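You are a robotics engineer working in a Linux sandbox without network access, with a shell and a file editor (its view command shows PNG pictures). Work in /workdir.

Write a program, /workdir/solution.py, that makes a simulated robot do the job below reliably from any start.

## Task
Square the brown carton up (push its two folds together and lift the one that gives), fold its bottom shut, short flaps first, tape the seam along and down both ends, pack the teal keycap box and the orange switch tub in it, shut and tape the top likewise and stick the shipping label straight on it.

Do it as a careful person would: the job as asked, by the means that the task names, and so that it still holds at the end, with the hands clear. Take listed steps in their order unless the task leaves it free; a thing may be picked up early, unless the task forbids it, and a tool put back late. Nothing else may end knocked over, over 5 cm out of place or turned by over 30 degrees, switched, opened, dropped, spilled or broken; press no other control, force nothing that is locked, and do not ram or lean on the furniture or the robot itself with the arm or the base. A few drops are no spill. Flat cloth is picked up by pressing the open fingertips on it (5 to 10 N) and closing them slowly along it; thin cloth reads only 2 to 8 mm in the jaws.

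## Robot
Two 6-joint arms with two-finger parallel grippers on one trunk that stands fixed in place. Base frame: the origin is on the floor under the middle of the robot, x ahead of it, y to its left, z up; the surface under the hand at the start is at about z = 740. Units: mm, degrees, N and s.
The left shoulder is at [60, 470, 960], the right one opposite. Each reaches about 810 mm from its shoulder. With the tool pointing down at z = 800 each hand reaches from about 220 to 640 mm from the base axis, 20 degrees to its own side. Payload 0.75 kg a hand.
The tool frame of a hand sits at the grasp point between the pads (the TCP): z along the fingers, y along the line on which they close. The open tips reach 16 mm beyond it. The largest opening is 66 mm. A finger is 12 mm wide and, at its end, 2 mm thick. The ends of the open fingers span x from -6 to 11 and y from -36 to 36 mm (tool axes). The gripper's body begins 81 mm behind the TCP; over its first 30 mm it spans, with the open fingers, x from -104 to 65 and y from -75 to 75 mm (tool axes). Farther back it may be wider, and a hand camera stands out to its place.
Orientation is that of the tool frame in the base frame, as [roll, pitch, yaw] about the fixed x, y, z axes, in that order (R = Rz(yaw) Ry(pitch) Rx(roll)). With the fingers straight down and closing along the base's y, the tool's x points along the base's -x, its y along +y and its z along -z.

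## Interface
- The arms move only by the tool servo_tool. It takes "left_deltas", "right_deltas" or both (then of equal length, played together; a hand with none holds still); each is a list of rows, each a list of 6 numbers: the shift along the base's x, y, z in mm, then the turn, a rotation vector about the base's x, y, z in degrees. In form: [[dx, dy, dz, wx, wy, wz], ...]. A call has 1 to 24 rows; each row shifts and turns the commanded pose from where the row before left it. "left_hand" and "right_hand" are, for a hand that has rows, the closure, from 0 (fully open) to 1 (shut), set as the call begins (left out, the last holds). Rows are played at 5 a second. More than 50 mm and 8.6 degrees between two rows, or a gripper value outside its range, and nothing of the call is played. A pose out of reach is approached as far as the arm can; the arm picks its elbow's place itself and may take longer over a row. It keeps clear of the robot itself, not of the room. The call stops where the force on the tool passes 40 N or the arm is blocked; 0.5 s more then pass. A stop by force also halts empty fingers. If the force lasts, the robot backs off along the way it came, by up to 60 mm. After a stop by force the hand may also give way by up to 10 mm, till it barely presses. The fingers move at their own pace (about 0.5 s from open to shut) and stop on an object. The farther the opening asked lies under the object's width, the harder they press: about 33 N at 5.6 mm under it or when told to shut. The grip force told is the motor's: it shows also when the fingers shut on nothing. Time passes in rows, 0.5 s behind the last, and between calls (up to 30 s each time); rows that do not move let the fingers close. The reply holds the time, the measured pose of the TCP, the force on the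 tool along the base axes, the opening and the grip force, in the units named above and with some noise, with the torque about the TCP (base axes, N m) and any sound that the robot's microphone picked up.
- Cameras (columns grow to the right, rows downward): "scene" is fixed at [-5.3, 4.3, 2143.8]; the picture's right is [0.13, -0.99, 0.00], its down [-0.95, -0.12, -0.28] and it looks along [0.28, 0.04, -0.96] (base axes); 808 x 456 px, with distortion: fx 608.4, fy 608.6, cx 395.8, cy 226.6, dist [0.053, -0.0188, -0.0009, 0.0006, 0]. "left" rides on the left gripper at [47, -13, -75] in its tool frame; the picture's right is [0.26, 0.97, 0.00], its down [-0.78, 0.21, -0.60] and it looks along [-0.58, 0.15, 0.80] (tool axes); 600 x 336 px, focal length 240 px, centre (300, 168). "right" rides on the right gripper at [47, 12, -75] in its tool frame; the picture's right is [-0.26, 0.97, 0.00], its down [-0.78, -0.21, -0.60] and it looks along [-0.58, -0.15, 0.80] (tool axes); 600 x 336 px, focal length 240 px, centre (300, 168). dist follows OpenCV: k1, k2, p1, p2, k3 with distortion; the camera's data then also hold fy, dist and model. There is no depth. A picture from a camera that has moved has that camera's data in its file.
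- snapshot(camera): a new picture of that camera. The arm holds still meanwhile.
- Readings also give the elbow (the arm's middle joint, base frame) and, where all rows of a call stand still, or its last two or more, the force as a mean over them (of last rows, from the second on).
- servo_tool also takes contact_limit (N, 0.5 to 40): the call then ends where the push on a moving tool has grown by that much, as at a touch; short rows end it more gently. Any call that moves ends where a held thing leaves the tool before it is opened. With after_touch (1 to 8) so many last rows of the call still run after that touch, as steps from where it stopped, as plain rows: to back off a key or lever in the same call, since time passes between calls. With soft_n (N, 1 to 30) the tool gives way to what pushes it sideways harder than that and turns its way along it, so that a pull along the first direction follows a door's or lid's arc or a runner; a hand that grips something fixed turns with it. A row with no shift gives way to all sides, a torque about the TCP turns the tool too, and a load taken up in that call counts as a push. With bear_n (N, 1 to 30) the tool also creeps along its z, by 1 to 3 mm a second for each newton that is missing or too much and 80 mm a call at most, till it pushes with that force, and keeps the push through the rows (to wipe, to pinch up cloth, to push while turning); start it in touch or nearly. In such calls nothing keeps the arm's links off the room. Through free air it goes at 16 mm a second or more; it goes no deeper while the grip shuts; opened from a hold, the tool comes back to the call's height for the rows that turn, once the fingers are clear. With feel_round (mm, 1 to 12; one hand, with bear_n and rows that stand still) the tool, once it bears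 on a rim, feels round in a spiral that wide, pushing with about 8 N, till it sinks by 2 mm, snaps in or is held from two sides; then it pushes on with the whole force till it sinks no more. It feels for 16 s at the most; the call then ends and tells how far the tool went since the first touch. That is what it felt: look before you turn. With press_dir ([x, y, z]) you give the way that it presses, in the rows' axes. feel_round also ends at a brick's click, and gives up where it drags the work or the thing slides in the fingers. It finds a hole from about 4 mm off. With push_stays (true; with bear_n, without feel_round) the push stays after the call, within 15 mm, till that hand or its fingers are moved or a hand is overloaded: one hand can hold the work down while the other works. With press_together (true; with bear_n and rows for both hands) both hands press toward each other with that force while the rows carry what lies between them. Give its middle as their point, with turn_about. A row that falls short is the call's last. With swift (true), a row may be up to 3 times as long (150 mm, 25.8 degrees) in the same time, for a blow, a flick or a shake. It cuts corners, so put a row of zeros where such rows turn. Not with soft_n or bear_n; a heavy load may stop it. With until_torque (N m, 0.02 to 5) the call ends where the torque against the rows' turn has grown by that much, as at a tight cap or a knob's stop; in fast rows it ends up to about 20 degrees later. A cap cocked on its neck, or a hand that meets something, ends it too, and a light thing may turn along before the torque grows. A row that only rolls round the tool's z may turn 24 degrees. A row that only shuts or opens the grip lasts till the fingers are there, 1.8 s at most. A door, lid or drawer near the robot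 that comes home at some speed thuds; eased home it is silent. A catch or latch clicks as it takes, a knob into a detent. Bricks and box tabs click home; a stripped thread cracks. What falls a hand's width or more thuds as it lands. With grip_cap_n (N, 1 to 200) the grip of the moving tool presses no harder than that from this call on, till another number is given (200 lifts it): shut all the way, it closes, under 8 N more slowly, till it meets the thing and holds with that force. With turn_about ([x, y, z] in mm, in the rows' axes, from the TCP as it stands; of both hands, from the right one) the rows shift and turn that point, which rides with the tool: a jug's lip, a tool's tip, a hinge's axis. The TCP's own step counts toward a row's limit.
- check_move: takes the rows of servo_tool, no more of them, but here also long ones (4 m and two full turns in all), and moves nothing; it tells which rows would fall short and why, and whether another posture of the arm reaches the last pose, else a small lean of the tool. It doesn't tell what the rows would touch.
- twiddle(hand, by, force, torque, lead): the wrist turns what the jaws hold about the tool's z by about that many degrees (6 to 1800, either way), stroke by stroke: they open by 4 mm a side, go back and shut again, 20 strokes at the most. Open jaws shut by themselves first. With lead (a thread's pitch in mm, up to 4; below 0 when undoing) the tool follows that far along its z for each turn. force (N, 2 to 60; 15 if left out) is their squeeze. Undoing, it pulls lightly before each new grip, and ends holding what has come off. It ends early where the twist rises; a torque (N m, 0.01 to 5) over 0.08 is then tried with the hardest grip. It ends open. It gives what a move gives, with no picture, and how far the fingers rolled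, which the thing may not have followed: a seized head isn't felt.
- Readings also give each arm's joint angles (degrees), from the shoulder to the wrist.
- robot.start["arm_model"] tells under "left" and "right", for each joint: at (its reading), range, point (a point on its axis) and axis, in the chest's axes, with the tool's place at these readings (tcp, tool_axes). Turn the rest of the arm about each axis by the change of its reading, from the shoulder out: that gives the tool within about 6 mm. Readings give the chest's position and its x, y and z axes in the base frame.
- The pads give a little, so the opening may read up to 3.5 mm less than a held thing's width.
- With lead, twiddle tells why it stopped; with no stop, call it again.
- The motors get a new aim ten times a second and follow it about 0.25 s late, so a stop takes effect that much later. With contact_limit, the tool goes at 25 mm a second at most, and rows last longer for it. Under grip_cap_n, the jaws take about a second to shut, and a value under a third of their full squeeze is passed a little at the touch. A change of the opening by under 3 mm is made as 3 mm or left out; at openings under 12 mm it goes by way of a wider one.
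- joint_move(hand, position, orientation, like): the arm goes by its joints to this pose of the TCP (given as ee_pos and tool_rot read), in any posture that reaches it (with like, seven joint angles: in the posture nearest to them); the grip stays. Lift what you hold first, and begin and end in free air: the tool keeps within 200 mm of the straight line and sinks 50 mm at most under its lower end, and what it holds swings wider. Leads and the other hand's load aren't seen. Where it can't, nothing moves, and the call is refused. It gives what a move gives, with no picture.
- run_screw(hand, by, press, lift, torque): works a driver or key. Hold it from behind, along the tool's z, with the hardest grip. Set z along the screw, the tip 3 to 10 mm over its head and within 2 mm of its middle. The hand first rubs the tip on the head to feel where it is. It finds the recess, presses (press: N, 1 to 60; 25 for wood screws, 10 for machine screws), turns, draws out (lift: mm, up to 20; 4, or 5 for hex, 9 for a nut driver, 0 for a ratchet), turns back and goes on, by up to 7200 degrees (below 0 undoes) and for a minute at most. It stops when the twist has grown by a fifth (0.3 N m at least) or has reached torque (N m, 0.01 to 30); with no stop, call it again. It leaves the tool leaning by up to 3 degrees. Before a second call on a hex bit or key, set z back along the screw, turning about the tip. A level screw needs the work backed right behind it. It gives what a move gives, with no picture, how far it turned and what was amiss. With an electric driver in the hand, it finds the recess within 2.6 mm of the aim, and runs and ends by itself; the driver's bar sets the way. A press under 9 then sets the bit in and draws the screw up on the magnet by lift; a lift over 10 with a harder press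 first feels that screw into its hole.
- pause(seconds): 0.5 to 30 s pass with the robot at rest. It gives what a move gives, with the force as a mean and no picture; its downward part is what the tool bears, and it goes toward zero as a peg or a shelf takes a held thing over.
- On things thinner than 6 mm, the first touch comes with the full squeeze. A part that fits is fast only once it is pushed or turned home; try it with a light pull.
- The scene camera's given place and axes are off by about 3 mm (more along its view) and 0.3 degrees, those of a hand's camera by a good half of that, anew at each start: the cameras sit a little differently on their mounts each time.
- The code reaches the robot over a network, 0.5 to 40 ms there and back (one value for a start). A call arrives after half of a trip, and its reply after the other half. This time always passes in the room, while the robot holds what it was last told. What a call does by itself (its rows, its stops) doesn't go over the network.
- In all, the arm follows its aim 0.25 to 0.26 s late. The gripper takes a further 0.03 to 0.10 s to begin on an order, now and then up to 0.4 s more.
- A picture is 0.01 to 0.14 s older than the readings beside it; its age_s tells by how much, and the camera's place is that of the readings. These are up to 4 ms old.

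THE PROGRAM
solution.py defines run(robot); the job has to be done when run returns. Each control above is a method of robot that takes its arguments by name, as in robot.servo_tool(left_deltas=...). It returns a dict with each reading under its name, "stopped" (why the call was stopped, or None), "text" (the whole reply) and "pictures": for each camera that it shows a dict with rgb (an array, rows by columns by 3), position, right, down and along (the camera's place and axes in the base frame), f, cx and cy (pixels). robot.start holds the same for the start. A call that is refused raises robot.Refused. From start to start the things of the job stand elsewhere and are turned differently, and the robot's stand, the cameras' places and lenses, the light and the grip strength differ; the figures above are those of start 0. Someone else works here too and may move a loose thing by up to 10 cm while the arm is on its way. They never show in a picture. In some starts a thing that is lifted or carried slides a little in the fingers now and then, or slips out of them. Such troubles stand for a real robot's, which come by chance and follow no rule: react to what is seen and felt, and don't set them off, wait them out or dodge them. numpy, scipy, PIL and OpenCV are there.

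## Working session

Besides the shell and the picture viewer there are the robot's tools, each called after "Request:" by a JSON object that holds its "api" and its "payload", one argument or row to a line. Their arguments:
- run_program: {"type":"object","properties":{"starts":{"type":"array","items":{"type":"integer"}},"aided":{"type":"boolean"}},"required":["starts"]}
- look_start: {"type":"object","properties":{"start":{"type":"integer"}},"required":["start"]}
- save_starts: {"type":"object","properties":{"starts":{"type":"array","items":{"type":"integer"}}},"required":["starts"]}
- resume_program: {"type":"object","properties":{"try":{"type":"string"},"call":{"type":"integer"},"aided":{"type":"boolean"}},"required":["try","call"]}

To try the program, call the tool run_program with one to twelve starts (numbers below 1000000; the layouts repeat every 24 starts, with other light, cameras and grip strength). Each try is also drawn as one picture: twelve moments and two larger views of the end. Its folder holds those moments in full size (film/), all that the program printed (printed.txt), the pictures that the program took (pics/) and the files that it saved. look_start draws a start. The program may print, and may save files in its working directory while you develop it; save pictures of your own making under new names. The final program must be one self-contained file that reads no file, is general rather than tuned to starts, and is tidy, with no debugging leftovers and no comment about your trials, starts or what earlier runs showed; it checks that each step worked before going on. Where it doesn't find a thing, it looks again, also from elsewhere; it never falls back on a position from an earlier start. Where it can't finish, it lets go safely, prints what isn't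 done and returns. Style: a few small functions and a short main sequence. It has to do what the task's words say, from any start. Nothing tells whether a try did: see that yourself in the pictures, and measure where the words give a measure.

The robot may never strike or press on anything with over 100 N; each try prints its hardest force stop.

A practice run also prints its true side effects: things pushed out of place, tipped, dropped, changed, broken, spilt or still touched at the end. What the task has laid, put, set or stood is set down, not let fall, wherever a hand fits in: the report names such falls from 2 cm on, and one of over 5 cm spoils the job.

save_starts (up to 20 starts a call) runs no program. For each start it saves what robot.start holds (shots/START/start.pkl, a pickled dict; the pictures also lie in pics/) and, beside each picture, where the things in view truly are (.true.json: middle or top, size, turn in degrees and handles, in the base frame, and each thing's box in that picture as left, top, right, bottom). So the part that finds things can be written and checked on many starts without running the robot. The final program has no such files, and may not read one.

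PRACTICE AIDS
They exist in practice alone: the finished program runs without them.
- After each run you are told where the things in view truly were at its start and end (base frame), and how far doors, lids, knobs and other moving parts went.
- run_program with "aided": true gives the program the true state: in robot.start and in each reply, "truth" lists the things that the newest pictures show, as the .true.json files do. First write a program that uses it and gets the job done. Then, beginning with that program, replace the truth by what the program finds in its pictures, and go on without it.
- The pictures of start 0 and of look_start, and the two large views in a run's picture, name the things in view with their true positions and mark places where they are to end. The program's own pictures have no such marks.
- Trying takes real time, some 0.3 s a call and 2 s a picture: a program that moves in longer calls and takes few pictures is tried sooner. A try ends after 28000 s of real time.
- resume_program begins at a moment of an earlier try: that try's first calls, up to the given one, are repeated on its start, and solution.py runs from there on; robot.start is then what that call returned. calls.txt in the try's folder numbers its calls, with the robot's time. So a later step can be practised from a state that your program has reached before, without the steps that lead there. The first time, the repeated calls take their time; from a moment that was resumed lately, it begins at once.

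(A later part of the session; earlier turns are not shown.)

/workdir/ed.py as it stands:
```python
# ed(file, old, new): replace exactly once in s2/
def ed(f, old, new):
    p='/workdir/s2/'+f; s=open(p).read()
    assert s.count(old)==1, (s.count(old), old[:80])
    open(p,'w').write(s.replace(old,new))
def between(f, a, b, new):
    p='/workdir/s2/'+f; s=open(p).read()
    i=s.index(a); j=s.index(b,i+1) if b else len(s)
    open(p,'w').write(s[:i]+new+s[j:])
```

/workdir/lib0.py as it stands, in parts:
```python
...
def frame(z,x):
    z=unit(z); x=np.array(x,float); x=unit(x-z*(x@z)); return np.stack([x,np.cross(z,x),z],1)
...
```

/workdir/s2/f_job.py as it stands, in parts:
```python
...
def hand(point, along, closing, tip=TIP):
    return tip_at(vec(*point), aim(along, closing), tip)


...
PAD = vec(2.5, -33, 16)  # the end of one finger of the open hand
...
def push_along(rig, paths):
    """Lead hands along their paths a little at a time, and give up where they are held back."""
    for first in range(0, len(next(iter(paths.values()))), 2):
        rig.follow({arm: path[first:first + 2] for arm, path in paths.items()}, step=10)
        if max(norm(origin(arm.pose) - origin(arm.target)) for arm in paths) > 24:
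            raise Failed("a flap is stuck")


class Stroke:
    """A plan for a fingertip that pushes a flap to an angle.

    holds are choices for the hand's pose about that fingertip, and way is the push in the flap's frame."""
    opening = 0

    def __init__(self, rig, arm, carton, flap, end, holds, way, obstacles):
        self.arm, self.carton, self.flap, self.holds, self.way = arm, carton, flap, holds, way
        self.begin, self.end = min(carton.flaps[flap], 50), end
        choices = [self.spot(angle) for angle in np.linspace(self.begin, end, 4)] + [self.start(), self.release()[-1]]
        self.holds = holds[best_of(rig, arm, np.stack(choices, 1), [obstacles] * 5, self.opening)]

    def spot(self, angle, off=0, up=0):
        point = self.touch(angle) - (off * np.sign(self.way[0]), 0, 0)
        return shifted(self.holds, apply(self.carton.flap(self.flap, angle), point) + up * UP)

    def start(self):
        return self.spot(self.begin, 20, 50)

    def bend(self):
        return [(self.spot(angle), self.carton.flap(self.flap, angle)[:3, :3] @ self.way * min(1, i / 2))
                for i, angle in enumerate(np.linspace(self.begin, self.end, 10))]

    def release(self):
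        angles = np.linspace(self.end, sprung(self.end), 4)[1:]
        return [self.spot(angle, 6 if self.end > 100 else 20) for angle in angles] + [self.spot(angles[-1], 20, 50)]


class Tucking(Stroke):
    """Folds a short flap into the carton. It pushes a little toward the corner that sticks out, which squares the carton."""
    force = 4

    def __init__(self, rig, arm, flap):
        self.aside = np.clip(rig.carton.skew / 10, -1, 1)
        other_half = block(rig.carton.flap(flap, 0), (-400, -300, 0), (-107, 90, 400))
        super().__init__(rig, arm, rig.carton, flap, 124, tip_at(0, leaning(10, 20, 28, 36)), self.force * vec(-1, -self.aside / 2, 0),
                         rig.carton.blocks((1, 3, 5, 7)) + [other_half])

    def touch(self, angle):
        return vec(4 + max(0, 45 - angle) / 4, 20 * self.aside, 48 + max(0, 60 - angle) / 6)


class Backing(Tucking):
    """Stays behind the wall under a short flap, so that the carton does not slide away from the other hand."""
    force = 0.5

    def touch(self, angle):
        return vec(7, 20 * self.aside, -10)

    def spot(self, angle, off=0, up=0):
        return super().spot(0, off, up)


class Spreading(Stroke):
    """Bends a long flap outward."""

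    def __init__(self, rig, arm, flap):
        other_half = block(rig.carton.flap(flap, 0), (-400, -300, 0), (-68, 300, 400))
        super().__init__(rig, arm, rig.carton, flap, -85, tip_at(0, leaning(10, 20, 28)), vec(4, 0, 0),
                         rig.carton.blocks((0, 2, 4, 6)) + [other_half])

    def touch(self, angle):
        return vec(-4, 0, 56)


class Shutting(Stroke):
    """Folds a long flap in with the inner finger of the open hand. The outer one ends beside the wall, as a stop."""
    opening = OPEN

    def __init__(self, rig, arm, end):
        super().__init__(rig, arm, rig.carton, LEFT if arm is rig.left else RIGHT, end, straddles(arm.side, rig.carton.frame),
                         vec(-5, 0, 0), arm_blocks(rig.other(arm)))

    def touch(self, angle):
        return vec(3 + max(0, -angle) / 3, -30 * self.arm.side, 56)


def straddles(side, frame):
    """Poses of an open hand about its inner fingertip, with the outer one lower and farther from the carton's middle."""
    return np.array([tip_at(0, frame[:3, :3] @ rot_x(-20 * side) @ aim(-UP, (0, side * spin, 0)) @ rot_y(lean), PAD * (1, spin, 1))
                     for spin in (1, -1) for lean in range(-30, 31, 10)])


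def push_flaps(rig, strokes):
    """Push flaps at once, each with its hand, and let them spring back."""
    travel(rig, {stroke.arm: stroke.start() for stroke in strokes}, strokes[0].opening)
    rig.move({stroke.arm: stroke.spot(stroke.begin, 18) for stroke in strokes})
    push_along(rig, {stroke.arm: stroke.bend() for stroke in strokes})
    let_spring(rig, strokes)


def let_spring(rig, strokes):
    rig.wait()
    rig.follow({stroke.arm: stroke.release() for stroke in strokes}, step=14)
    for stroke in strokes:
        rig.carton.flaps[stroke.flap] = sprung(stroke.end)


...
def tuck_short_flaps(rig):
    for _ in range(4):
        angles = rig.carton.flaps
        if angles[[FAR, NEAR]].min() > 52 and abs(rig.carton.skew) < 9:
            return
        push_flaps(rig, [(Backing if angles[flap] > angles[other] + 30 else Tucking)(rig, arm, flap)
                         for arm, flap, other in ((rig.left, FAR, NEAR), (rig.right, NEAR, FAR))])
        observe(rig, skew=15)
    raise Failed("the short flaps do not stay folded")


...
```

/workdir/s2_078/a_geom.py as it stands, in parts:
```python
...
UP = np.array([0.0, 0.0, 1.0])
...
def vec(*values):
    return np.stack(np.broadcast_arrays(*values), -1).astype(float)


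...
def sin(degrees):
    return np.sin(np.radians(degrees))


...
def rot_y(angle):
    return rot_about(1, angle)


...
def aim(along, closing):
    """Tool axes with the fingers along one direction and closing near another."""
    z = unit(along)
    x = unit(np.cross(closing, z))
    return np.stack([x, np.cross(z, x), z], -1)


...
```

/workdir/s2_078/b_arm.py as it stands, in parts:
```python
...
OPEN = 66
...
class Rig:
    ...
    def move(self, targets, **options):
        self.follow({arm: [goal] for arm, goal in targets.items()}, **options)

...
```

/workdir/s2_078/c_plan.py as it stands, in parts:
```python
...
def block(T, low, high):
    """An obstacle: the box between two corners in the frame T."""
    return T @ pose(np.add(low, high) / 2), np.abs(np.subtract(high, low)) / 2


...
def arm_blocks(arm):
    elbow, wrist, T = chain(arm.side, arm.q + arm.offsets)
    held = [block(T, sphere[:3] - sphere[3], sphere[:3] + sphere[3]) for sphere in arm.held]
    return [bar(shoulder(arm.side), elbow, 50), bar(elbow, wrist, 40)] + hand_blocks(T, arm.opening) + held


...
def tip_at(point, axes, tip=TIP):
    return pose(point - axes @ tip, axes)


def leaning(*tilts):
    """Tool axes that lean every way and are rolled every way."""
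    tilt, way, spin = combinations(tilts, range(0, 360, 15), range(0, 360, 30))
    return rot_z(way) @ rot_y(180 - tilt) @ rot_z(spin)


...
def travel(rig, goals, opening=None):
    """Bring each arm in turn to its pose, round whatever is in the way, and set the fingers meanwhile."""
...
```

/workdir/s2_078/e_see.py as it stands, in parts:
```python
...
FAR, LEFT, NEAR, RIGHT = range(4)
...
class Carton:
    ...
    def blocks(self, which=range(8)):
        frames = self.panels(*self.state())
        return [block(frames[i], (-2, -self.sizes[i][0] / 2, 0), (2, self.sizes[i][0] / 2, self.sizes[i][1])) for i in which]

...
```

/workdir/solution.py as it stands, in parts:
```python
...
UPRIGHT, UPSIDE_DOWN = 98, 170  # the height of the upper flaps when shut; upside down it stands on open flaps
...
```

```bash
cd /workdir; cat > /tmp/e.py <<'EOF'
from ed import *
between('f_job.py', 'class Tucking(Stroke):', 'class Spreading(Stroke):', '''class Tucking(Stroke):
    """Folds the near short flap into the carton."""

    def __init__(self, rig):
        super().__init__(rig, rig.right, NEAR, 124, tip_at(0, leaning(10, 20, 28, 36)), -4, own_half(rig.carton, NEAR))

    def touch(self, angle):
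        return vec(4 + max(0, 45 - angle) / 4, 0, 48 + max(0, 60 - angle) / 6)


class Wedging(Stroke):
    """Folds the far short flap in between the long walls, which keeps them square, with the inner finger of the open hand.

    The outer finger ends behind the wall, as a stop against the other hand's push."""
    opening = OPEN

    def __init__(self, rig):
        super().__init__(rig, rig.left, FAR, 110, straddles(rig.carton, FAR, (5, 12, 20), range(-20, 21, 5)), -4, own_half(rig.carton, FAR))

    def touch(self, angle):
        return vec(2 + max(0, 30 - angle) / 4, 0, 54 / sin(max(angle, 90)))


''')
between('f_job.py', 'class Spreading(Stroke):', 'def let_spring(', '''class Spreading(Stroke):
    """Bends a long flap outward."""

    def __init__(self, rig, arm, flap):
        super().__init__(rig, arm, flap, -85, tip_at(0, leaning(10, 20, 28)), 4, own_half(rig.carton, flap))

    def touch(self, angle):
        return vec(-4, 0, 56)


class Shutting(Stroke):
    """Folds a long flap in with the inner finger of the open hand. The outer one ends beside the wall, as a stop."""
    opening = OPEN

    def __init__(self, rig, arm, end):
        flap = LEFT if arm is rig.left else RIGHT
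        super().__init__(rig, arm, flap, end, straddles(rig.carton, flap, [20], range(-30, 31, 10)), -5, arm_blocks(rig.other(arm)))

    def touch(self, angle):
        return vec(3 + max(0, -angle) / 3, -30 * self.arm.side, 56)


def own_half(carton, flap):
    """What a hand at a flap has to keep clear of: the neighbouring walls and flaps, and the other hand's half of the carton."""
    return carton.blocks(range(1 - flap % 2, 8, 2)) + [block(carton.flap(flap, 0), (-400, -300, 0), ((-107, -68)[flap % 2], 300, 400))]


def straddles(carton, flap, tilts, leans):
    """Poses of an open hand about its inner fingertip, with the outer one lower and beyond the hinge of a flap."""
    return np.array([tip_at(0, carton.flap(flap, 0)[:3, :3] @ rot_y(tilt) @ aim(-UP, (spin, 0, 0)) @ rot_y(lean), PAD * (1, spin, 1))
                     for spin in (1, -1) for tilt in tilts for lean in leans])


def push_flaps(rig, strokes, in_turn=False):
    """Push flaps, each with its hand, and let them spring back."""
    travel(rig, {stroke.arm: stroke.start() for stroke in strokes}, {stroke.arm: stroke.opening for stroke in strokes})
    rig.move({stroke.arm: stroke.spot(stroke.begin, 18) for stroke in strokes})
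    for group in [[stroke] for stroke in strokes] if in_turn else [strokes]:
        push_along(rig, {stroke.arm: stroke.bend() for stroke in group})
    let_spring(rig, strokes)


''')
ed('f_job.py', '''    holds are choices for the hand's pose about that fingertip, and way is the push in the flap's frame."""''', '''    holds are choices for the hand's pose about that fingertip, and force is the push on the flap, outward."""''')
ed('f_job.py', '''    def __init__(self, rig, arm, carton, flap, end, holds, way, obstacles):
        self.arm, self.carton, self.flap, self.holds, self.way = arm, carton, flap, holds, way
        self.begin, self.end = min(carton.flaps[flap], 50), end''', '''    def __init__(self, rig, arm, flap, end, holds, force, obstacles):
        self.arm, self.carton, self.flap, self.holds, self.force = arm, rig.carton, flap, holds, force
        self.begin, self.end = min(rig.carton.flaps[flap], 50), end''')
ed('f_job.py', "(off * np.sign(self.way[0]), 0, 0)", "(off * np.sign(self.force), 0, 0)")
ed('f_job.py', "self.carton.flap(self.flap, angle)[:3, :3] @ self.way * min(1, i / 2))", "self.carton.flap(self.flap, angle)[:3, 0] * self.force * min(1, i / 2))")
ed('f_job.py', '''        push_flaps(rig, [(Backing if angles[flap] > angles[other] + 30 else Tucking)(rig, arm, flap)
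                         for arm, flap, other in ((rig.left, FAR, NEAR), (rig.right, NEAR, FAR))])
''', '''        push_flaps(rig, [Wedging(rig), Tucking(rig)], in_turn=angles[FAR] > 22)
''')
EOF
python3 /tmp/e.py; grep -n "Spreading\|straddles\|Tucking\|Shutting\|FAR, LEFT\|FAR =" s2/*.py; cat dry.py | head -120; cat mk.sh
```

```text
s2/e_see.py:242:FAR, LEFT, NEAR, RIGHT = range(4)
s2/f_job.py:463:class Tucking(Stroke):
s2/f_job.py:480:        super().__init__(rig, rig.left, FAR, 110, straddles(rig.carton, FAR, (5, 12, 20), range(-20, 21, 5)), -4, own_half(rig.carton, FAR))
s2/f_job.py:486:class Spreading(Stroke):
s2/f_job.py:496:class Shutting(Stroke):
s2/f_job.py:502:        super().__init__(rig, arm, flap, end, straddles(rig.carton, flap, [20], range(-30, 31, 10)), -5, arm_blocks(rig.other(arm)))
s2/f_job.py:513:def straddles(carton, flap, tilts, leans):
s2/f_job.py:571:    stroke = Shutting(rig, arm, 97)
s2/f_job.py:601:        push_flaps(rig, [Wedging(rig), Tucking(rig)], in_turn=angles[FAR] > 22)
s2/f_job.py:614:            push_flaps(rig, [Shutting(rig, arm, 8) for arm in rig.arms])
s2/g_tape.py:312:        push_flaps(rig, [Spreading(rig, rig.left, LEFT), Spreading(rig, rig.right, RIGHT)])
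# dry run of the job on a kinematic stand-in: dry.py [-v] starts...
import sys,os,pickle,glob,types,time,traceback
src=''.join(open(f).read() for f in sorted(glob.glob('/workdir/s2/[a-z]_*.py'))); exec(compile(src,'solution.py','exec'))
V='-v' in sys.argv; SAG=SAG*0; PLAY=PLAY*0; PLAY_BY_LOAD=PLAY_BY_LOAD*0
def log(*a):
    s=' '.join(map(str,a))
    if V or not s.startswith((' ','fold miss','gain','cut')): print('   ',s)
class Fake:
    Refused=ZeroDivisionError
    def __init__(s): s.start=pickle.load(open('/workdir/shots/0/start.pkl','rb')); s.worst={}
    def reply(s):
        r=dict(stopped=None,text='heard: rip snap\n')
        for a in s.rig.arms:
            T=s.T[a.name]; r[a.name+'_ee_pos']=origin(T); r[a.name+'_tool_rot']=Rotation.from_matrix(T[:3,:3]).as_euler('xyz',True); r[a.name+'_grip_width']=max(s.o[a.name],2.4)
            r[a.name+'_joint angles']=[0]*5+[a.aim[4],0]
        return r
    def pause(s,**k): return s.reply()
    def joint_move(s,hand,position,orientation,like): s.T[hand]=pose(position,Rotation.from_euler('xyz',orientation,True).as_matrix()); r=s.reply(); r[hand+'_joint angles'][5]=like[5]; return r
    def servo_tool(s,**k):
        D.calls+=1; P={}
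        for a in s.rig.arms:
            s.o[a.name]=OPEN*(1-k[a.name+'_hand']) if a.name+'_hand' in k else s.o[a.name]; P[a]=[]
            for row in k.get(a.name+'_deltas',[]): s.T[a.name]=stepped(s.T[a.name],np.array(row)); P[a].append(s.T[a.name])
        r=s.reply()
        for a in s.rig.arms: a.read(r)
        for a,Ts in P.items():
            if not Ts: continue
            q=a.joints(np.array(Ts)); sp=np.r_[hand_spheres(a,s.o[a.name])[16:],a.held]
            sets={'furn%d'%i:[b] for i,b in enumerate(s.rig.furniture)}; sets.update({n:[block(T,*b) for b in THINGS[n].boxes] for n,T in s.rig.places.items()})
            sets['arm']=arm_blocks(s.rig.other(a))
            for n,B in sets.items():
                g=gaps(a,q[-1:] if n=='arm' else q,sp,B).min()
                if g<3 and not (n=='furn0' and len(a.held)): key=(where2(),a.name[0],n); s.worst[key]=min(s.worst.get(key,99),round(g))
            if room(q).min()<2: s.worst[(where2(),a.name[0],'room')]=round(room(q).min())
        return r
def where2():
    f=inspect.currentframe().f_back.f_back
    while f.f_code.co_name in SKIP: f=f.f_back
    return f.f_code.co_name
def note(*a): pass
def stage(*a,**k): pass
tape_note=find_note=check_grip=note
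def check_tape(rig): rig.carton.flaps[:]=90
carton_note=note
def votes(*a): return np.ones(99)
def label_on_carton(rig):
    D.lab=not getattr(D,'lab',0); return None if D.lab else np.eye(4)
gun_note=note
def fit(*a): return np.zeros(3),1
def fit_gun(*a): return GUN_GRASP,1
def View(*a): return None
def find(rig,views,name,*a,**k): return rig.places[name]
def _fitted(self,*a): return self,1
Carton.fitted=_fitted
def dry(s):
    fake=Fake(); rig=fake.rig=Rig(fake); fs=sorted(glob.glob('/workdir/lay/%d.pkl'%s)); rig.__dict__.update(pickle.load(open(fs[-1],'rb')))
    rig.furniture=rig.furniture[:4]+[block(pose(shoulder(arm.side)), (-55, -55, -130), (55, 55, 45)) for arm in rig.arms]
    fake.T={a.name:forward(a.side,PARKED[a.name]) for a in rig.arms}; fake.o={a.name:66 for a in rig.arms}
    for a in rig.arms: a.aim=PARKED[a.name]; a.read(fake.reply()); a.command=a.reading
    D.calls=0; t=time.time(); print('start',s,'edge',rig.edge)
    for step in STEPS[1:LAST]:
        try: step(rig)
        except Failed as e: trouble_note(step,e); break
    print('    calls',D.calls,'cpu',round(time.time()-t),' '.join('%s/%s/%s:%d'%(*k,v) for k,v in fake.worst.items()))
    return rig
if __name__=='__main__':
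    LAST=int(os.environ.get('LAST',99))
    for s in sys.argv[1:]:
        if s!='-v': dry(int(s))
#!/bin/bash
# mk.sh [last step | experiment file] : build a development solution.py
cd /workdir; cat s2/[a-z]_*.py > solution.py
case "$1" in [0-9]*) echo "LAST = $1" >> solution.py;; ?*) cat "$1" >> solution.py;; esac; python3 -c "import solution"
```

```bash
cd /workdir; cat s2/g_tape.py
```

```text
# ---------------------------------------------------------------- taping

ROLLER = vec(142, -51, 30)
GUN_GRASP = pose((-35, -17, 24), aim(-UP, (0, -1, 0)))
GUN_SHAPE = ([(35 + 40 * cos(a), 8 + 40 * sin(a), z, 15) for a in range(0, 360, 36) for z in (14, 44)]
             + [(x, -18, 29, 18) for x in (-140, -110, -80)] + [(142, -51, z, 13) for z in (12, 46)])
GUN_SIDE = dashed(vec((-37.5, -37.5, 70.5, 148.5, 142, 101, -37.5), (-32.5, 24.5, 24.5, -46.5, -57, -45.5, -32.5), -1),
                  vec((-45, -153, -153, -45), (-29, -29, -8, -8), 12), circle(35, 8, 5, 54)[2:12], circle(35, 8, 4, 37)[2:8])
RISEN, UNFLIPPED, FLIPPED = vec(25, -18, (88, 108, 108), 0, (35, 17, -17), -10)  # postures with the gun hanging high up

# Along the seam: where the roller is (x, z), how the gun leans, and the push (x, z). Tape only sticks where the roller presses.
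UP_THE_NEAR_END = [(-118, -20, -15, 4, 2), (-117, 0, -20, 3.5, 3)]
ONTO_THE_TOP = [(-113, 11, -22, 2, 2), (-101, 13, -22, 1, 0), (-93, 6, -21, 0, -7)]
ALONG_THE_TOP = [(-75, 9, 0, 0, -12), (-25, 10, 9, 1, -17), (40, 10, 10, 1, -17), (85, 10, 11, 1, -17)]
DOWN_THE_FAR_END = [(100, 10, 22, 1, -13), (115, 8, 42, 1, -6), (125, -4, 57, 0, 0), (124, -20, 60, 0, 0),
                    (119, -20, 60, -4.5, 0), (119, -50, 58, -4.5, 0)]
CUTTING = [(119, -50, lean, -3, 0) for lean in (42, 36, 30)]


def gun_pose(x, z, lean):
    """The hanging gun in the frame of the carton's top, with its roller at x and z."""
    return tip_at(vec(x, 0, z), aim((0, 1, 0), (-cos(lean), 0, sin(lean))), ROLLER)


STROKE = np.array([gun_pose(*at) for at in ((-128, -42, -8), (-85, 12, -22), (40, 12, 0), (130, 0, 55), (130, -50, 60), (150, -50, 35))])


def holding_poses():
    """Choices for the open right hand that holds both long flaps down at the seam."""
    x, tilt, way = combinations((20, 40, 60), range(10, 36, 5), (0, 15, 30))
    return tip_at(vec(x, 0, 0), rot_z(way) @ rot_y(180 - tilt))[x - 3 * tilt * cos(2 * way) > -15]


def taping_scores(rig, sites):
    needs = []
    for top in (UPRIGHT, UPSIDE_DOWN):
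        carton = Carton(np.eye(4), top)
        needs += [(rig.left, raised(STROKE, top)[None] @ GUN_GRASP, {"flipped": True, "held": in_tool(GUN_GRASP, GUN_SHAPE), "opening": 22}),
                  (rig.right, raised(pinch_choices(carton), -TABLE), {}),
                  (rig.right, np.stack([raised(holding_poses(), top + up) for up in (0, 60)], 1), {"opening": OPEN})]
    cramped = np.maximum(25 - np.minimum(footprint_gaps(rig, sites, 109, 79), origin(sites)[:, 0] - rig.edge - 65), 0)
    return site_scores(rig, sites, needs, cramped + remoteness(sites, 395, 10, 29, 4))


def rising_way(rig, place, grasp=GUN_GRASP):
    """Poses in which the left hand swings the gun round and upright.

    Carried level, the gun would turn in the fingers, so its nose stays on the table until it nearly hangs."""
    lying, shares = place @ GUN_GRASP, np.linspace(0, 1, 10)
    way, tilt = -np.sign(joints(1, lying)[5]), 65 * shares
    x, y, yaw = np.linspace((*origin(lying)[:2], yaw_of(place)), (rig.edge / 2 + 300, 415 - 25 * way, 125 * way - 8), 10).T
    handles = pose(vec(x, y, TABLE + 183 * sin(tilt) + 24 * cos(tilt) - tilt / 16), rot_z(yaw) @ rot_y(tilt))
    poses = handles @ pose(-origin(GUN_GRASP)) @ stepped(GUN_GRASP, difference(GUN_GRASP, grasp) * shares[:, None])
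    return [*poses, shifted(poses[-1], (-40, 0, 230)), forward(1, RISEN)]


def hold_gun(arm, grasp):
    arm.hold(in_tool(grasp, GUN_SHAPE), 4.0, apply(inverse(grasp), (20, 0, 28)), apply(inverse(grasp), ROLLER))


def grasp_gun(rig):
    arm = rig.left

    def plan(place):
        twists = np.arange(-14, 15, 2)
        choices = place @ pose(origin(GUN_GRASP), rot_z(twists) @ GUN_GRASP[:3, :3])
        return [choices[(np.abs(twists) + 99 * (room(arm.joints(choices)) < 4)).argmin()]]

    grasp, = approach(rig, arm, GUN, plan)
    rig.move({arm: raised(grasp, 45)}, grips={arm: 50})
    rig.settle(arm)
    rig.move({arm: grasp}, step=10)
    rig.grip({arm: 0})
    check_grip(arm, GUN, 22)
    hold_gun(arm, GUN_GRASP)
    del rig.places[GUN]
    return grasp @ inverse(GUN_GRASP)


def raise_gun(rig, place):
    arm = rig.left
    rig.follow({arm: rising_way(rig, place)[1:]}, step=20, turn=5, batch=12)
    check_grip(arm, GUN, 22)
    rig.move({arm: forward(arm.side, UNFLIPPED)}, by_joints=True)
    rig.jump(arm, FLIPPED)


def put_gun_back(rig, place, grasp):
    arm, way = rig.left, rising_way(rig, place, grasp)
    try:
        if arm.posture[4] < 0:
            travel(rig, {arm: forward(arm.side, FLIPPED)})
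            rig.jump(arm, UNFLIPPED)
            rig.move({arm: way[-1]}, by_joints=True)
        if len(arm.held):
            rig.follow({arm: way[norm(origin(np.array(way)) - origin(arm.pose)).argmin()::-1]}, step=15, turn=4, batch=12)
    finally:
        arm.hold()
        rig.places[GUN] = place
    rig.grip({arm: 50})
    rig.move({arm: raised(arm.target, 100)})


def fit_gun(hand_pose, views):
    """The hand's pose on the gun, which may have slid and turned in the fingers, and how well that fits the views."""
    def grasps(p):
        return pose(origin(GUN_GRASP) + p[..., 3:], rot_y(-p[..., 0]) @ rot_x(p[..., 1]) @ rot_z(p[..., 2]) @ GUN_GRASP[:3, :3])

    def model(p):
        return placed(hand_pose @ inverse(grasps(p)), GUN_SIDE), None

    fits = [fit(views, model, (turn, 0, 0, 0, 0, 0), (12, 5, 4, 12, 8, 12), ((0, 3, 4, 5), range(6))) for turn in (-10, 5, 20, 35)]
    best, quality = max(fits, key=lambda found: found[1])
    return grasps(best), quality


def measure_gun(rig):
    """Where the hand is on the hanging gun, as the other hand's camera shows it."""
    arm, frame = rig.left, rig.carton.frame
    travel(rig, {arm: frame @ gun_pose(-165, 70, -6) @ GUN_GRASP})
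    gun, views = arm.pose @ inverse(GUN_GRASP), []
    for way in (122, 55):
        views += views_from(rig, {rig.right: vantage(rig, rig.right, apply(gun, (40, 0, 29)), 270, (55, 65, 75),
                                                     yaw_of(frame) + way + vec(-6, 0, 6))})[1:]
    grasp, quality = fit_gun(arm.pose, views)
    gun_note(rig, grasp, quality)  # DEV
    if quality < 0.2:
        raise Failed("the tape gun does not show in the hand")
    hold_gun(arm, grasp)
    return grasp


def hold_flaps(rig):
    """Press both long flaps shut with the open right hand."""
    arm, carton = rig.right, rig.carton
    gun = block(carton.frame @ gun_pose(-90, 12, -22), (-153, -60, 0), (150, 60, 58))
    choices = carton.frame @ holding_poses()
    T = best_poses(rig, arm, np.stack([choices, raised(choices, 70)], 1), [carton.blocks(range(4)) + [gun]], OPEN)[0]
    travel(rig, {arm: raised(T, 75)}, OPEN)
    rig.move({arm: raised(T, 55)})
    rig.settle(arm)
    rig.move({arm: (raised(T, 20), -12 * UP)}, step=6)
    rig.move({arm: (T, -24 * UP)}, step=6, grips={arm: 56})
    seam = dashed([(0, 0, 0), (107, 0, 0)], length=3)
    found, quality = fit([View(rig, arm)], lambda p: (placed(carton.frame @ level(*p.T, 0), seam), None), (0, 0, 0), (0, 6, 3))
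    log('seam', found, round(quality, 2), 'height', round(origin(arm.pose)[2] - origin(T)[2]))  # DEV
    if abs(origin(arm.pose)[2] - origin(T)[2]) > 12 or quality < 0.25 or abs(found[1] + 50 * sin(found[2])) > 8:
        raise Failed("the long flaps do not press shut")
    carton.flaps[:] = 90
    return T


def press(rig, arm, points, obstacles, force, tilts=(10, 20, 30, 40)):
    """Press on some points in turn with the shut fingertips, and stay on the last."""
    axes = best_axes(rig, arm, lambda axes: [tip_at(point + up * UP, axes) for up in (0, 40) for point in points[::3]],
                     [obstacles] * 2 * len(points[::3]), tilts)
    travel(rig, {arm: tip_at(points[0] + 40 * UP, axes)}, 0)
    for point in points:
        rig.follow({arm: [raised(arm.target, 15)] * (point is not points[0]) + [tip_at(point + 12 * UP, axes)]})
        rig.move({arm: (tip_at(point, axes), -force * UP)}, step=6)


def run_tape(rig, grasp):
    """Lay tape up the near end, along the seam and down the far end, and cut it."""
    (left, right), carton = rig.arms, rig.carton

    def lead(stations, step=6, swerve=0):
        frame = carton.frame @ pose((-121, 0, 0), rot_z(swerve)) @ pose((121, 0, 0))
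        for x, z, lean, forward_push, upward_push in stations:
            rig.move({left: pushing(frame, gun_pose(x, z, lean) @ grasp, forward_push, 0, upward_push)}, step=step)
            tape_note(rig, grasp, (x, z, lean))  # DEV
        return apply(inverse(carton.frame) @ left.pose @ inverse(grasp), ROLLER)

    held = hold_flaps(rig)
    if lead([(-140, 20, -8, 0, 0), (-130, -42, -8, 0, 0)], step=15)[2] > -24:
        raise Failed("the tape gun does not get down beside the carton")
    rig.settle(left)
    rig.heard = ""
    for push, swerve in ((2.5, 0), (4, 0), (2, 4), (4, 4), (2, -4), (4, -4)):
        lead([(-118, -42, -10, push, 0)], swerve=swerve)
        if "rip" in rig.heard:
            break
    else:
        raise Failed("the tape does not catch on the carton")
    lead(UP_THE_NEAR_END, swerve=swerve)
    if lead(ONTO_THE_TOP)[2] < 3:
        raise Failed("the tape gun does not get onto the carton")
    rig.move({right: raised(held, 60)}, step=12)
    rig.move({right: shifted(held, 60 * UP - 170 * carton.frame[:3, 1])})
    for station in ALONG_THE_TOP:
        if abs(lead([station], step=10)[2] - 11) > 11:
            raise Failed("the tape gun runs off the seam")
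    press(rig, right, [apply(carton.frame, (-50, -45, 0))], carton.blocks(range(4)) + arm_blocks(left), 16, (20, 30, 40, 45))
    lead(DOWN_THE_FAR_END)
    rig.heard = ""
    lead(CUTTING)
    log('cut:', rig.heard)  # DEV
    lead([(150, -50, 35, 0, 0), (160, 90, 10, 0, 0)], step=10)
    rig.move({right: raised(right.pose, 60)})


def tape_contrast(views, carton):
    """For places up the near end, along the seam and down the far end: how much redder they are than the card beside them."""
    x, z = vec(-109, -109, *range(-90, 91, 20), 109, 109), vec(-27, -14, *[0] * 10, -14, -27)
    points = apply(carton.frame, vec(x[:, None], vec(-10, 10, -58, -48, 48, 58), z[:, None] - 1))
    normals, redder, seen = vec(np.sign(x) * (z < 0), 0, z == 0) @ carton.frame[:3, :3].T, 0, 0
    for view in views:
        facing = np.maximum((unit(origin(view.pose) - points[:, 0]) * normals).sum(1) - 0.25, 0) * view.sample(view.free, points).min(1)
        red, _, blue = np.moveaxis(np.log(view.sample(cv2.blur(view.rgb, (3, 3)), points) + 1.0), -1, 0)
        redder, seen = redder + facing * ((red - blue)[:, :2].min(1) - np.median((red - blue)[:, 2:], 1)), seen + facing
    log('tape', np.int32(100 * redder / (seen + 1e-9)), np.round(seen[[0, 1, 6, -2, -1]], 1))  # DEV
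    return redder[seen > 0] / seen[seen > 0]


def check_tape(rig):
    frame = rig.carton.frame
    views = views_from(rig, {arm: vantage(rig, arm, apply(frame, (80 * arm.side, 0, -20)), 350, (45, 55),
                                          yaw_of(frame) + 90 + 90 * arm.side + vec(25, 35, 45)) for arm in rig.arms})
    shut = Carton(frame, rig.carton.top, rig.carton.skew, [90] * 4).sought(views)
    if not shut or np.any(tape_contrast(views, shut) < 0.12):
        raise Failed("the tape does not cover the seam and both ends")
    rig.carton = shut


def tape_seam(rig):
    if rig.carton.flaps[[LEFT, RIGHT]].min() < 75:
        swivel(rig, tolerance=14)
    fold_long_flaps(rig)
    park(rig, rig.right)
    place, grasp, loose = grasp_gun(rig), GUN_GRASP, rig.carton.flaps.copy()
    try:
        raise_gun(rig, place)
        grasp = measure_gun(rig)
        run_tape(rig, grasp)
    except Failed:
        withdraw(rig)
        raise
    finally:
        rig.carton.flaps = loose
        park(rig, rig.right)
        put_gun_back(rig, place, grasp)
    check_tape(rig)


# ---------------------------------------------------------------- turning the carton over and packing it

def side_pose(side, gap, spin, tilt):
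    """An open hand against a long wall, in a frame in the middle of the carton."""
    return tip_at(vec(0, side * (75 + gap), 0), rot_y(spin) @ aim((0, -side, 0), (1, 0, 0)) @ rot_y(tilt))


def turning_way(start, end, turn):
    """Frames of the carton's middle as it is lifted, turned by an angle and set down, with the angles turned."""
    angles = np.r_[[0] * 4, np.linspace(0, turn, 9), turn, turn]
    lifts = np.r_[108, 138, 155, 170, [175] * 9, 74, 60] if turn else np.r_[130, [140] * 13, 128]
    shares = np.r_[0, np.linspace(0, 1, 4), [1] * 10]
    return raised(stepped(start, difference(start, end) * shares[:, None]), lifts) @ pose(axes=rot_y(-angles)), angles


def turning_choices(side, way, angles):
    spin, tilt = combinations(range(0, 360, 15), (-12, 12))
    stations = [(0, 40, 120), (0, 40, 0), *((i, 0, 0) for i in range(0, len(way), 2)), (-1, 40, 0), (-1, 40, 120)]
    return np.stack([raised(way[i], up) @ side_pose(side, gap, spin, tilt * cos(angles[i])) for i, gap, up in stations], 1), spin, tilt


def turning_site(rig):
    sites = level(*combinations(np.arange(max(rig.edge + 100, 320), 440, 20), range(-30, 160, 20), (-10, 0, 10)))
    needs = [(arm, turning_choices(arm.side, *turning_way(np.eye(4), np.eye(4), 180))[0], {"opening": OPEN}) for arm in rig.arms]
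    cramped = np.maximum(20 - footprint_gaps(rig, sites, 125, 79), 0)
    return sites[site_scores(rig, sites, needs, cramped + remoteness(sites, *origin(rig.carton.frame)[:2], 0, 4)).argmax()]


def take_between(rig, site, turn):
    """Take the upside-down carton between both hands by its long walls and set it down at a site, turned over or not."""
    way, angles = turning_way(raised(rig.carton.frame, -UPSIDE_DOWN), site, turn)
    holds = {}
    for arm in rig.arms:
        choices, spins, tilts = turning_choices(arm.side, way, angles)
        best = best_of(rig, arm, choices, (), OPEN)
        holds[arm] = spins[best], tilts[best]

    def both(i, gap=0, push=0, up=0):
        return {arm: (raised(way[i], up) @ side_pose(arm.side, gap, spin, tilt * cos(angles[i])), -arm.side * push * way[i][:3, 1])
                for arm, (spin, tilt) in holds.items()}

    travel(rig, poses_of(both(0, 40, up=120)), OPEN)
    rig.follow(together([both(0, 35), both(0, 8)]))
    rig.follow(together([both(0), both(0, push=11)]), step=5)
    rig.follow(together([both(i, push=11) for i in range(1, len(way) - 1)]), step=15, turn=6, batch=12)
    rig.follow(together([both(-1, push=11), both(-1, 6, up=2)]), step=5)
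    rig.follow(together([both(-1, 40, up=2), both(-1, 40, up=120)]), step=15)
    rig.carton = Carton(site, UPRIGHT) if turn else Carton(site, UPSIDE_DOWN, 0, rig.carton.flaps)
    observe(rig)


def turn_over(rig):
    if rig.carton.top == UPRIGHT:
        return
    site = turning_site(rig)
    way = turning_way(raised(rig.carton.frame, -UPSIDE_DOWN), site, 180)
    if min(margins(rig, arm, turning_choices(arm.side, *way)[0], (), OPEN).max() for arm in rig.arms) < 5:
        take_between(rig, site, 0)
    take_between(rig, site, 180)


def spread_long_flaps(rig):
    for _ in range(3):
        if rig.carton.flaps[[LEFT, RIGHT]].max() < -25:
            return
        push_flaps(rig, [Spreading(rig, rig.left, LEFT), Spreading(rig, rig.right, RIGHT)])
        observe(rig)
    raise Failed("the long flaps do not stay spread")


def pack(rig, name):
    floor = raised(rig.carton.frame, 10 - UPRIGHT)
    if name == KEYCAPS:
        y, goals = -24, [pose((x, 0, 3), rot_x(-8) @ rot_z(turn)) for x in (-20, 0, 20) for turn in (0, 180)]
    else:
        y, goals = 38, [pose((x, 0, 0), rot_z(turn)) for x in (-25, 0, 25) for turn in range(0, 360, 15)]
    carry(rig, rig.right, name, floor @ shifted(np.array(goals), (0, y, 0)), 120 * UP - y * floor[:3, 1], spare=10)
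    views = observe(rig)
    inside = apply(rig.carton.frame, grid((-95, -68), (95, 68), THINGS[name].patches[0][0, 2] + 5 - UPRIGHT, 4))
    log('inside', name, [16 * np.sum(votes(rig, views, [c], inside) > 0.3) for c in ('teal', 'orange')])  # DEV
    if np.sum(votes(rig, views, THINGS[name].colours[:1], inside) > 0.3) < 20:
        raise Failed(f"the {name} does not show in the carton")
    del rig.places[name]


# ---------------------------------------------------------------- the label

def label_pinches():
    """Choices for the right hand on the end of the label that hangs over the feeder, in the label's frame."""
    return np.array([tip_at(vec(-36, y, 0), rot_z(turn) @ rot_y(tilt) @ aim((1, 0, 0), (0, 0, spin)))
                     for y, turns in ((0, (-20, 0, 20)), (-22, (20, 35, 50))) for turn in turns
                     for tilt in (25, 30, 35) for spin in (1, -1)])


def laying_pose(pinch, angle, up=0, back=0):
    """The hand that holds the label by one end while the other end lies in its place."""
    return shifted(pinch, (86 - 86 * cos(angle) - back, 0, 86 * sin(angle) + up))


def label_choices(label, carton):
    """Ways to bring the label from its feeder onto the carton, as lists of poses of the right hand."""
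    return np.array([[label @ pinch, label @ pinch @ pose((0, 0, -45)), goal @ laying_pose(pinch, 6), label @ shifted(pinch, (-32, 0, 80)),
                      goal @ laying_pose(pinch, 44, 35), goal @ laying_pose(pinch, 6, 50, 60)]
                     for goal in (carton.frame, carton.frame @ pose(axes=rot_z(180))) for pinch in label_pinches()])


def clear_feeder(rig):
    """Draw the parcel to the left with a fingertip if it stands in the way of the hand that takes the label."""
    arm, label = rig.left, raised(rig.places[LABEL], 75)
    for _ in range(3):
        carton, shifts = rig.carton, vec(*combinations((0, -30), range(0, 211, 30)), 0)
        moved = [Carton(frame, UPRIGHT, 0, carton.flaps) for frame in shifted(carton.frame, shifts)]
        scores = [min(margins(rig, rig.right, label_choices(label, there), [there.blocks()] * 4, 14, [LABEL]).max(), 8,
                      footprint_gaps(rig, raised(there.frame, -UPRIGHT), 109, 79) - 5, origin(there.frame)[0] - rig.edge - 55)
                  for there in moved] - norm(shifts) / 40 - 3 * shifts.any(1)
        log('feeder', shifts[scores.argmax()], round(scores.max()), round(scores[0]))  # DEV
        if scores.argmax() == 0:
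            return
        shift = shifts[scores.argmax()]
        press(rig, arm, [apply(carton.frame, (0, 0, 0)) + 55 * unit(shift)], carton.blocks(range(4)), 9, (10, 20))
        rig.move({arm: (shifted(arm.target, shift), 3 * unit(shift) - 9 * UP)}, step=10)
        rig.follow({arm: [(arm.target, -9 * UP), raised(arm.target, 60)]})
        rig.carton = moved[scores.argmax()]
        observe(rig)


def take_label(rig):
    """Peel the label off its feeder. Returns the hand's pose on the label and the label's goal."""
    arm, carton = rig.right, rig.carton
    at = raised(rig.places[LABEL], 75)
    label = raised(locate(rig, LABEL, views_from(rig, {arm: vantage(rig, arm, origin(at), 230, (0, 15, 30))})), 75)
    pinch, before, laid, peeled, *_ = best_poses(rig, arm, label_choices(label, carton), [carton.blocks()] * 4, 14, [LABEL])
    travel(rig, {arm: raised(before, 40)}, 22)
    rig.move({arm: before})
    rig.settle(arm)
    rig.move({arm: pinch}, step=6)
    rig.settle(arm)
    rig.grip({arm: 0})
    rig.move({arm: peeled}, step=6, batch=4)
    pinch = inverse(label) @ pinch
    return pinch, laid @ inverse(laying_pose(pinch, 6))


def lay_label(rig, pinch, goal):
    """Lay the label down from its free end, pin it with the other hand, let go and press it on all over."""
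    left, right = rig.arms

    def laying(angle, up=0, back=0):
        return goal @ laying_pose(pinch, angle, up, back)

    right.hold(in_tool(pinch, [(x, 0, -x / 2 - 20, 35) for x in (0, 30)]))
    try:
        goal = hover_over_carton(rig, laying(44, 35)) @ goal
    finally:
        right.hold()
    walls = rig.carton.blocks(range(4))
    rig.move({right: laying(44, 12)})
    rig.settle(right)
    rig.follow({right: [laying(44), laying(30, back=1), laying(18, back=2), laying(6, back=3)]}, step=5, batch=4)
    press(rig, left, [apply(goal, (28, 0, 0))], walls + hand_blocks(laying(6)), 8)
    rig.grip({right: 12})
    rig.move({right: laying(6, 4, 40)}, step=5)
    rig.move({right: laying(6, 50, 60)})
    park(rig, right)
    rig.move({left: raised(left.target, 40)})
    spots = [(0, 0), (-38, 0), (-38, 26), (0, 26), (38, 26), (38, -26), (0, -26), (-38, -26)]
    press(rig, left, [apply(goal, (x, y, 0)) for x, y in spots], walls, 8)
    rig.move({left: raised(left.target, 60)})


def label_on_carton(rig):
    """The label's pose on the carton's top; None if it is not there."""
    views, at = observe(rig), origin(rig.carton.frame)
    found = find(rig, views, LABEL, at[:2] - 70, at[:2] + 70, at[2] - 77)
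    return None if found is None else inverse(rig.carton.frame) @ found


def stick_label(rig):
    found = label_on_carton(rig)
    if found is None:
        clear_feeder(rig)
        lay_label(rig, *take_label(rig))
        found = label_on_carton(rig)
    if found is None:
        raise Failed("the label is not on the carton")
    log('label', origin(found).round(), round(wrap(yaw_of(found), 180), 1))  # DEV
    if abs(wrap(yaw_of(found), 180)) > 6:
        print("Not done as asked: the label sits askew.")
```

```bash
cd /workdir; python3 dry.py -v 3 4 2>&1 | grep -E "start|tuck|TROUBLE|calls|Error|line"
```

```text
start 3 edge 250.0
     plan tuck_short_flaps:1613 l 10
     plan tuck_short_flaps:1613 r 18
    plan tuck_short_flaps:1613 l -4
     plan tuck_short_flaps:1613 r 19
    calls 420 cpu 19 
start 4 edge 306.0
     plan tuck_short_flaps:1613 l 10
     plan tuck_short_flaps:1613 r 18
    plan tuck_short_flaps:1613 l -999
    TROUBLE fold_flaps the left hand cannot get to where it is needed #263 [('fold_flaps', 2103), ('tuck_short_flaps', 1613)]
    calls 263 cpu 8 
```

```bash
cd /workdir; cat > /tmp/e.py <<'EOF'
from ed import *
ed('f_job.py', '''    """Folds the near short flap into the carton."""

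    def __init__(self, rig):
        super().__init__(rig, rig.right, NEAR, 124, tip_at(0, leaning(10, 20, 28, 36)), -4, own_half(rig.carton, NEAR))
''', '''    """Folds a short flap into the carton."""

    def __init__(self, rig, arm, flap):
        super().__init__(rig, arm, flap, 124, tip_at(0, leaning(10, 20, 28, 36)), -4, own_half(rig.carton, flap))
''')
ed('f_job.py', '''        push_flaps(rig, [Wedging(rig), Tucking(rig)], in_turn=angles[FAR] > 22)
''', '''        slack = rig.carton.top == UPSIDE_DOWN
        push_flaps(rig, [Wedging(rig) if slack else Tucking(rig, rig.left, FAR), Tucking(rig, rig.right, NEAR)], in_turn=slack)
''')
EOF
python3 /tmp/e.py; ./mk.sh 5; echo "TRIES = 1" >> solution.py; sed -n 1,133p s2/z_dev.py | cut -c1-220 | tail -62
```

```text
    skew = -wrap(bearing(*(c['front'] - c['back'])) - yaw - 90, 180); frame = level(*mid, yaw); flaps = np.full(4, np.nan)
    for n, t in K.items():
        if n.endswith('flap') and t['pivot'][2] > 825:
            p = apply(inverse(frame), apply(gauge, t['pivot'])); flaps[round(bearing(p[0] / 107, p[1] / 77) / 90) % 4] = t['now']
    return np.r_[mid, yaw, skew, flaps]
def carton_note(old, c, quality, n):
    s = 'carton #%d P%d q%.2f %s' % (D.calls, len(D.pics) - n, quality, np.int32(np.rint(c.state())))
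    t = true_state({t['name']: t for p in D.pics[-n:] for t in p['truth'] or []}, yaw_of(old.frame), D.gauge)
    D.pics[-1]['fit'] = c.state(), quality, t
    good = t is not None and quality > .235 and not (np.abs(t - c.state()) > (4, 4, 2.5, 5, 12, 8, 12, 8)).any()
    log(' ' * int(good and 0) + s, '' if t is None or good else 'true %s' % np.round(t))
    if isinstance(c, LyingCarton):
        K = {t['name']: t for p in D.pics[-3:] for t in p['truth'] or []}
        if 'brown carton back wall' in K: log('lying err', (apply(c.panels(*c.state())[RIGHT], (0, 0, -47)) - apply(D.gauge, K['brown carton back wall']['centre'])).round(), K['brown carton back wall']['now'] - 90)
def true_slip(rig, t):
    c, h = apply(D.gauge, [t['centre'], t['handles'][0]]); T = rig.left.pose
    G = lambda p: shifted(GUN_GRASP, (p[1], 0, p[2])) @ pose((0, 0, 0), rot_y(p[0]))
    r = least_squares(lambda p: np.r_[(apply(T @ inverse(G(p)), [(0, 0, 29), (-93, -17, 29)]) - [c, h]).ravel(), p[1] * .1, p[2] * .1], [0, 0, 0])
    return r.x, G(r.x)
def gun_note(rig, grasp, quality):
    s = 'gun q%.2f %s' % (quality, difference(GUN_GRASP, grasp))
    if 'blue tape gun' in D.known: x, G = true_slip(rig, D.known['blue tape gun']); s += ' true %s roller err %s' % (x, apply(G @ inverse(grasp), ROLLER) - ROLLER)
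    log(s)
def tape_note(rig, grasp, want):
    T = inverse(rig.carton.frame) @ rig.left.pose @ inverse(grasp); log(' roller', want, apply(T, ROLLER).round(), round(bearing(-T[2, 0], -T[0, 0])))
class Counting:
    def __init__(s, robot): s._r = robot; s.start = robot.start; s.Refused = robot.Refused; D.truth = robot.start.get('truth'); D.known = {t['name']: t for t in D.truth or []}
    def __getattr__(s, name):
        def g(**kw):
            D.calls += 1; r = getattr(s._r, name)(**kw); D.truth = r.get('truth', D.truth); D.t = r.get('t', D.t)
            D.known.update({t['name']: t for t in r.get('truth', [])})
            return r
        return g
def stage(rig, name, **extra):
    rig.wait(); log('== STAGE', name, 'call', D.calls, 't', round(D.t), 'cpu', round(time.process_time()), 'grip', getattr(D, 'grip', 0), 'MB', __import__('resource').getrusage(0).ru_maxrss // 1024)
    r = {k: v for k, v in rig.__dict__.items() if k not in ('robot', 'left', 'right', 'arms', 'carton')}
    pickle.dump(dict(name=name, step=D.step, call=D.calls, rig=r, arms=[a.__dict__ for a in rig.arms], carton=rig.carton and (rig.carton.top, rig.carton.state()), kind=type(rig.carton).__name__, known=D.known, gauge=D.ga
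def restore(rig, d):
    rig.__dict__.update(d['rig'])
    for a, v in zip(rig.arms, d['arms']): a.__dict__.update(v)
    if d['carton']: top, p = d['carton']; rig.carton = globals()[d.get('kind', 'Carton')](level(*p[:3]), top, p[3], p[4:])
    D.known, D.gauge, D.calls, D.extra, D.pairs, D.step = d['known'], d['gauge'], d['call'], d['extra'], [0] * 5, d['step']
def run(robot):
    robot = Counting(robot); D.step = -1
    if robot.start['t'] > 0:
        robot.start = {**robot.start, 'pictures': pickle.load(open('/workdir/shots/0/start.pkl', 'rb'))['pictures']}
    rig = Rig(robot)
    if robot.start['t'] > 0:
        f = min(sorted(glob.glob('/workdir/runs/*_start%d/state_*.pkl' % START))[::-1], key=lambda f: round(abs(float(f[:-4].split('_')[-1]) - robot.start['t']), 1))
        log('resumed', f, robot.start['t']); restore(rig, pickle.load(open(f, 'rb')))
    try:
        if 'experiment' in globals(): experiment(rig)
        else:
            for D.step in range(D.step + 1, LAST):
                persist(rig, STEPS[D.step], tries=TRIES); stage(rig, STEPS[D.step].__name__)
    except Failed as e: trouble_note(run, e); View(rig); View(rig, rig.left); View(rig, rig.right)
    except Exception: log('CRASH', traceback.format_exc())
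    finally:
        for p in D.pics:
            v = p.pop('view'); p['pose'] = v.pose if v else p['pose']
        pickle.dump(dict(pics=D.pics), open('dump.pkl', 'wb'))
LAST = len(STEPS); TRIES = 4
```

Request:
{"api": "resume_program", "payload": {
  "try": "081_start3",
  "call": 204,
  "aided": true
}}

```text
start 3: the program ran to its end; ended at 327 s after 19 calls; force stops 0; side effects: none; picture: runs/082_start3/film.png
truly, at the start (base frame, mm): teal keycap box middle [319.0, -69.0, 756.0], turned -81.0 degrees; brown carton inside top [390.0, 281.0, 818.0], turned -114.0 degrees; orange switch tub middle [424.0, -154.0, 771.0], turned -77.0 degrees; shipping label middle [599.0, 20.0, 815.0], turned -110.0 degrees; brown carton left bottom flap middle [366.0, 325.0, 748.0], turned to 0.0 degrees (shut 90.0, open 0.0); brown carton left wall middle [439.0, 292.0, 748.0], turned to 2.0 degrees (shut 90.0, open 0.0); brown carton front bottom flap middle [350.0, 299.0, 742.0], turned to 0.0 degrees (shut 90.0, open 0.0); brown carton left top flap middle [512.0, 260.0, 748.0], turned to 0.0 degrees (shut 90.0, open 0.0); blue tape gun middle [448.0, 527.0, 769.0], turned 15.0 degrees; brown carton front top flap middle [503.0, 231.0, 742.0], turned to 0.0 degrees (shut 90.0, open 0.0); brown carton right wall middle [353.0, 100.0, 744.0], turned to 2.0 degrees (shut 90.0, open 0.0); brown carton back bottom flap middle [289.0, 162.0, 751.0], turned to 0.0 degrees (shut 90.0, open 0.0); brown carton back wall middle [366.0, 128.0, 751.0], turned to 178.0 degrees (shut 90.0, open 0.0); brown carton back top flap middle [442.0, 94.0, 751.0], turned to 0.0 degrees (shut 90.0, open 0.0); label feeder middle [630.0, 9.0, 777.0], turned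 -110.0 degrees
truly, at the end (base frame, mm): brown carton middle [315.0, 180.0, 861.0], turned -105.0 degrees; teal keycap box middle [369.0, -332.0, 756.0], turned -91.0 degrees; brown carton inside top [389.0, 161.0, 901.0], turned -105.0 degrees; orange switch tub middle [508.0, -339.0, 771.0], turned -93.0 degrees; shipping label middle [599.0, 20.0, 815.0], turned -110.0 degrees; brown carton left bottom flap middle [405.0, 229.0, 921.0], turned to 62.0 degrees (shut 90.0, open 0.0); brown carton right bottom flap middle [372.0, 91.0, 900.0], turned to 94.6 degrees (shut 90.0, open 0.0); brown carton right wall middle [361.0, 54.0, 861.0], turned to 87.4 degrees (shut 90.0, open 0.0); brown carton left wall middle [415.0, 261.0, 861.0], turned to 87.4 degrees (shut 90.0, open 0.0); brown carton front bottom flap middle [314.0, 181.0, 945.0], turned to -1.4 degrees (shut 90.0, open 0.0); brown carton back bottom flap middle [462.0, 135.0, 945.0], turned to -0.7 degrees (shut 90.0, open 0.0); brown carton back wall middle [461.0, 135.0, 861.0], turned to 92.6 degrees (shut 90.0, open 0.0); brown carton right top flap middle [360.0, 54.0, 782.0], turned to -0.1 degrees (shut 90.0, open 0.0); brown carton left top flap middle [415.0, 261.0, 782.0], turned to 0.0 degrees (shut 90.0, open 0.0); brown carton back top flap middle [462.0, 135.0, 778.0], turned to -0.5 degrees (shut 90.0, open 0.0); label feeder middle [630.0, 9.0, 777.0], turned -110.0 degrees
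truly, parts that move: brown carton left bottom flap turns from 90 (shut) to 0 (open) degrees: 0 at the start, 0 to 108.1 on the way, 62 at the end; brown carton left wall turns from 90 (shut) to 0 (open) degrees: 2 at the start, 2 to 91.5 on the way, 87.4 at the end; brown carton front bottom flap turns from 90 (shut) to 0 (open) degrees: 0 at the start, -5.6 to 0.1 on the way, -1.4 at the end; brown carton left top flap turns from 90 (shut) to 0 (open) degrees: 0 at the start, 0 to 0 on the way, 0 at the end; brown carton front top flap turns from 90 (shut) to 0 (open) degrees: 0 at the start, 0 to 1.4 on the way, 1.4 at the end; brown carton right wall turns from 90 (shut) to 0 (open) degrees: 2 at the start, 2 to 91.5 on the way, 87.4 at the end; brown carton back bottom flap turns from 90 (shut) to 0 (open) degrees: 0 at the start, -0.7 to 0 on the way, -0.7 at the end; brown carton back wall turns from 90 (shut) to 0 (open) degrees: 178 at the start, 88.5 to 178 on the way, 92.6 at the end
```

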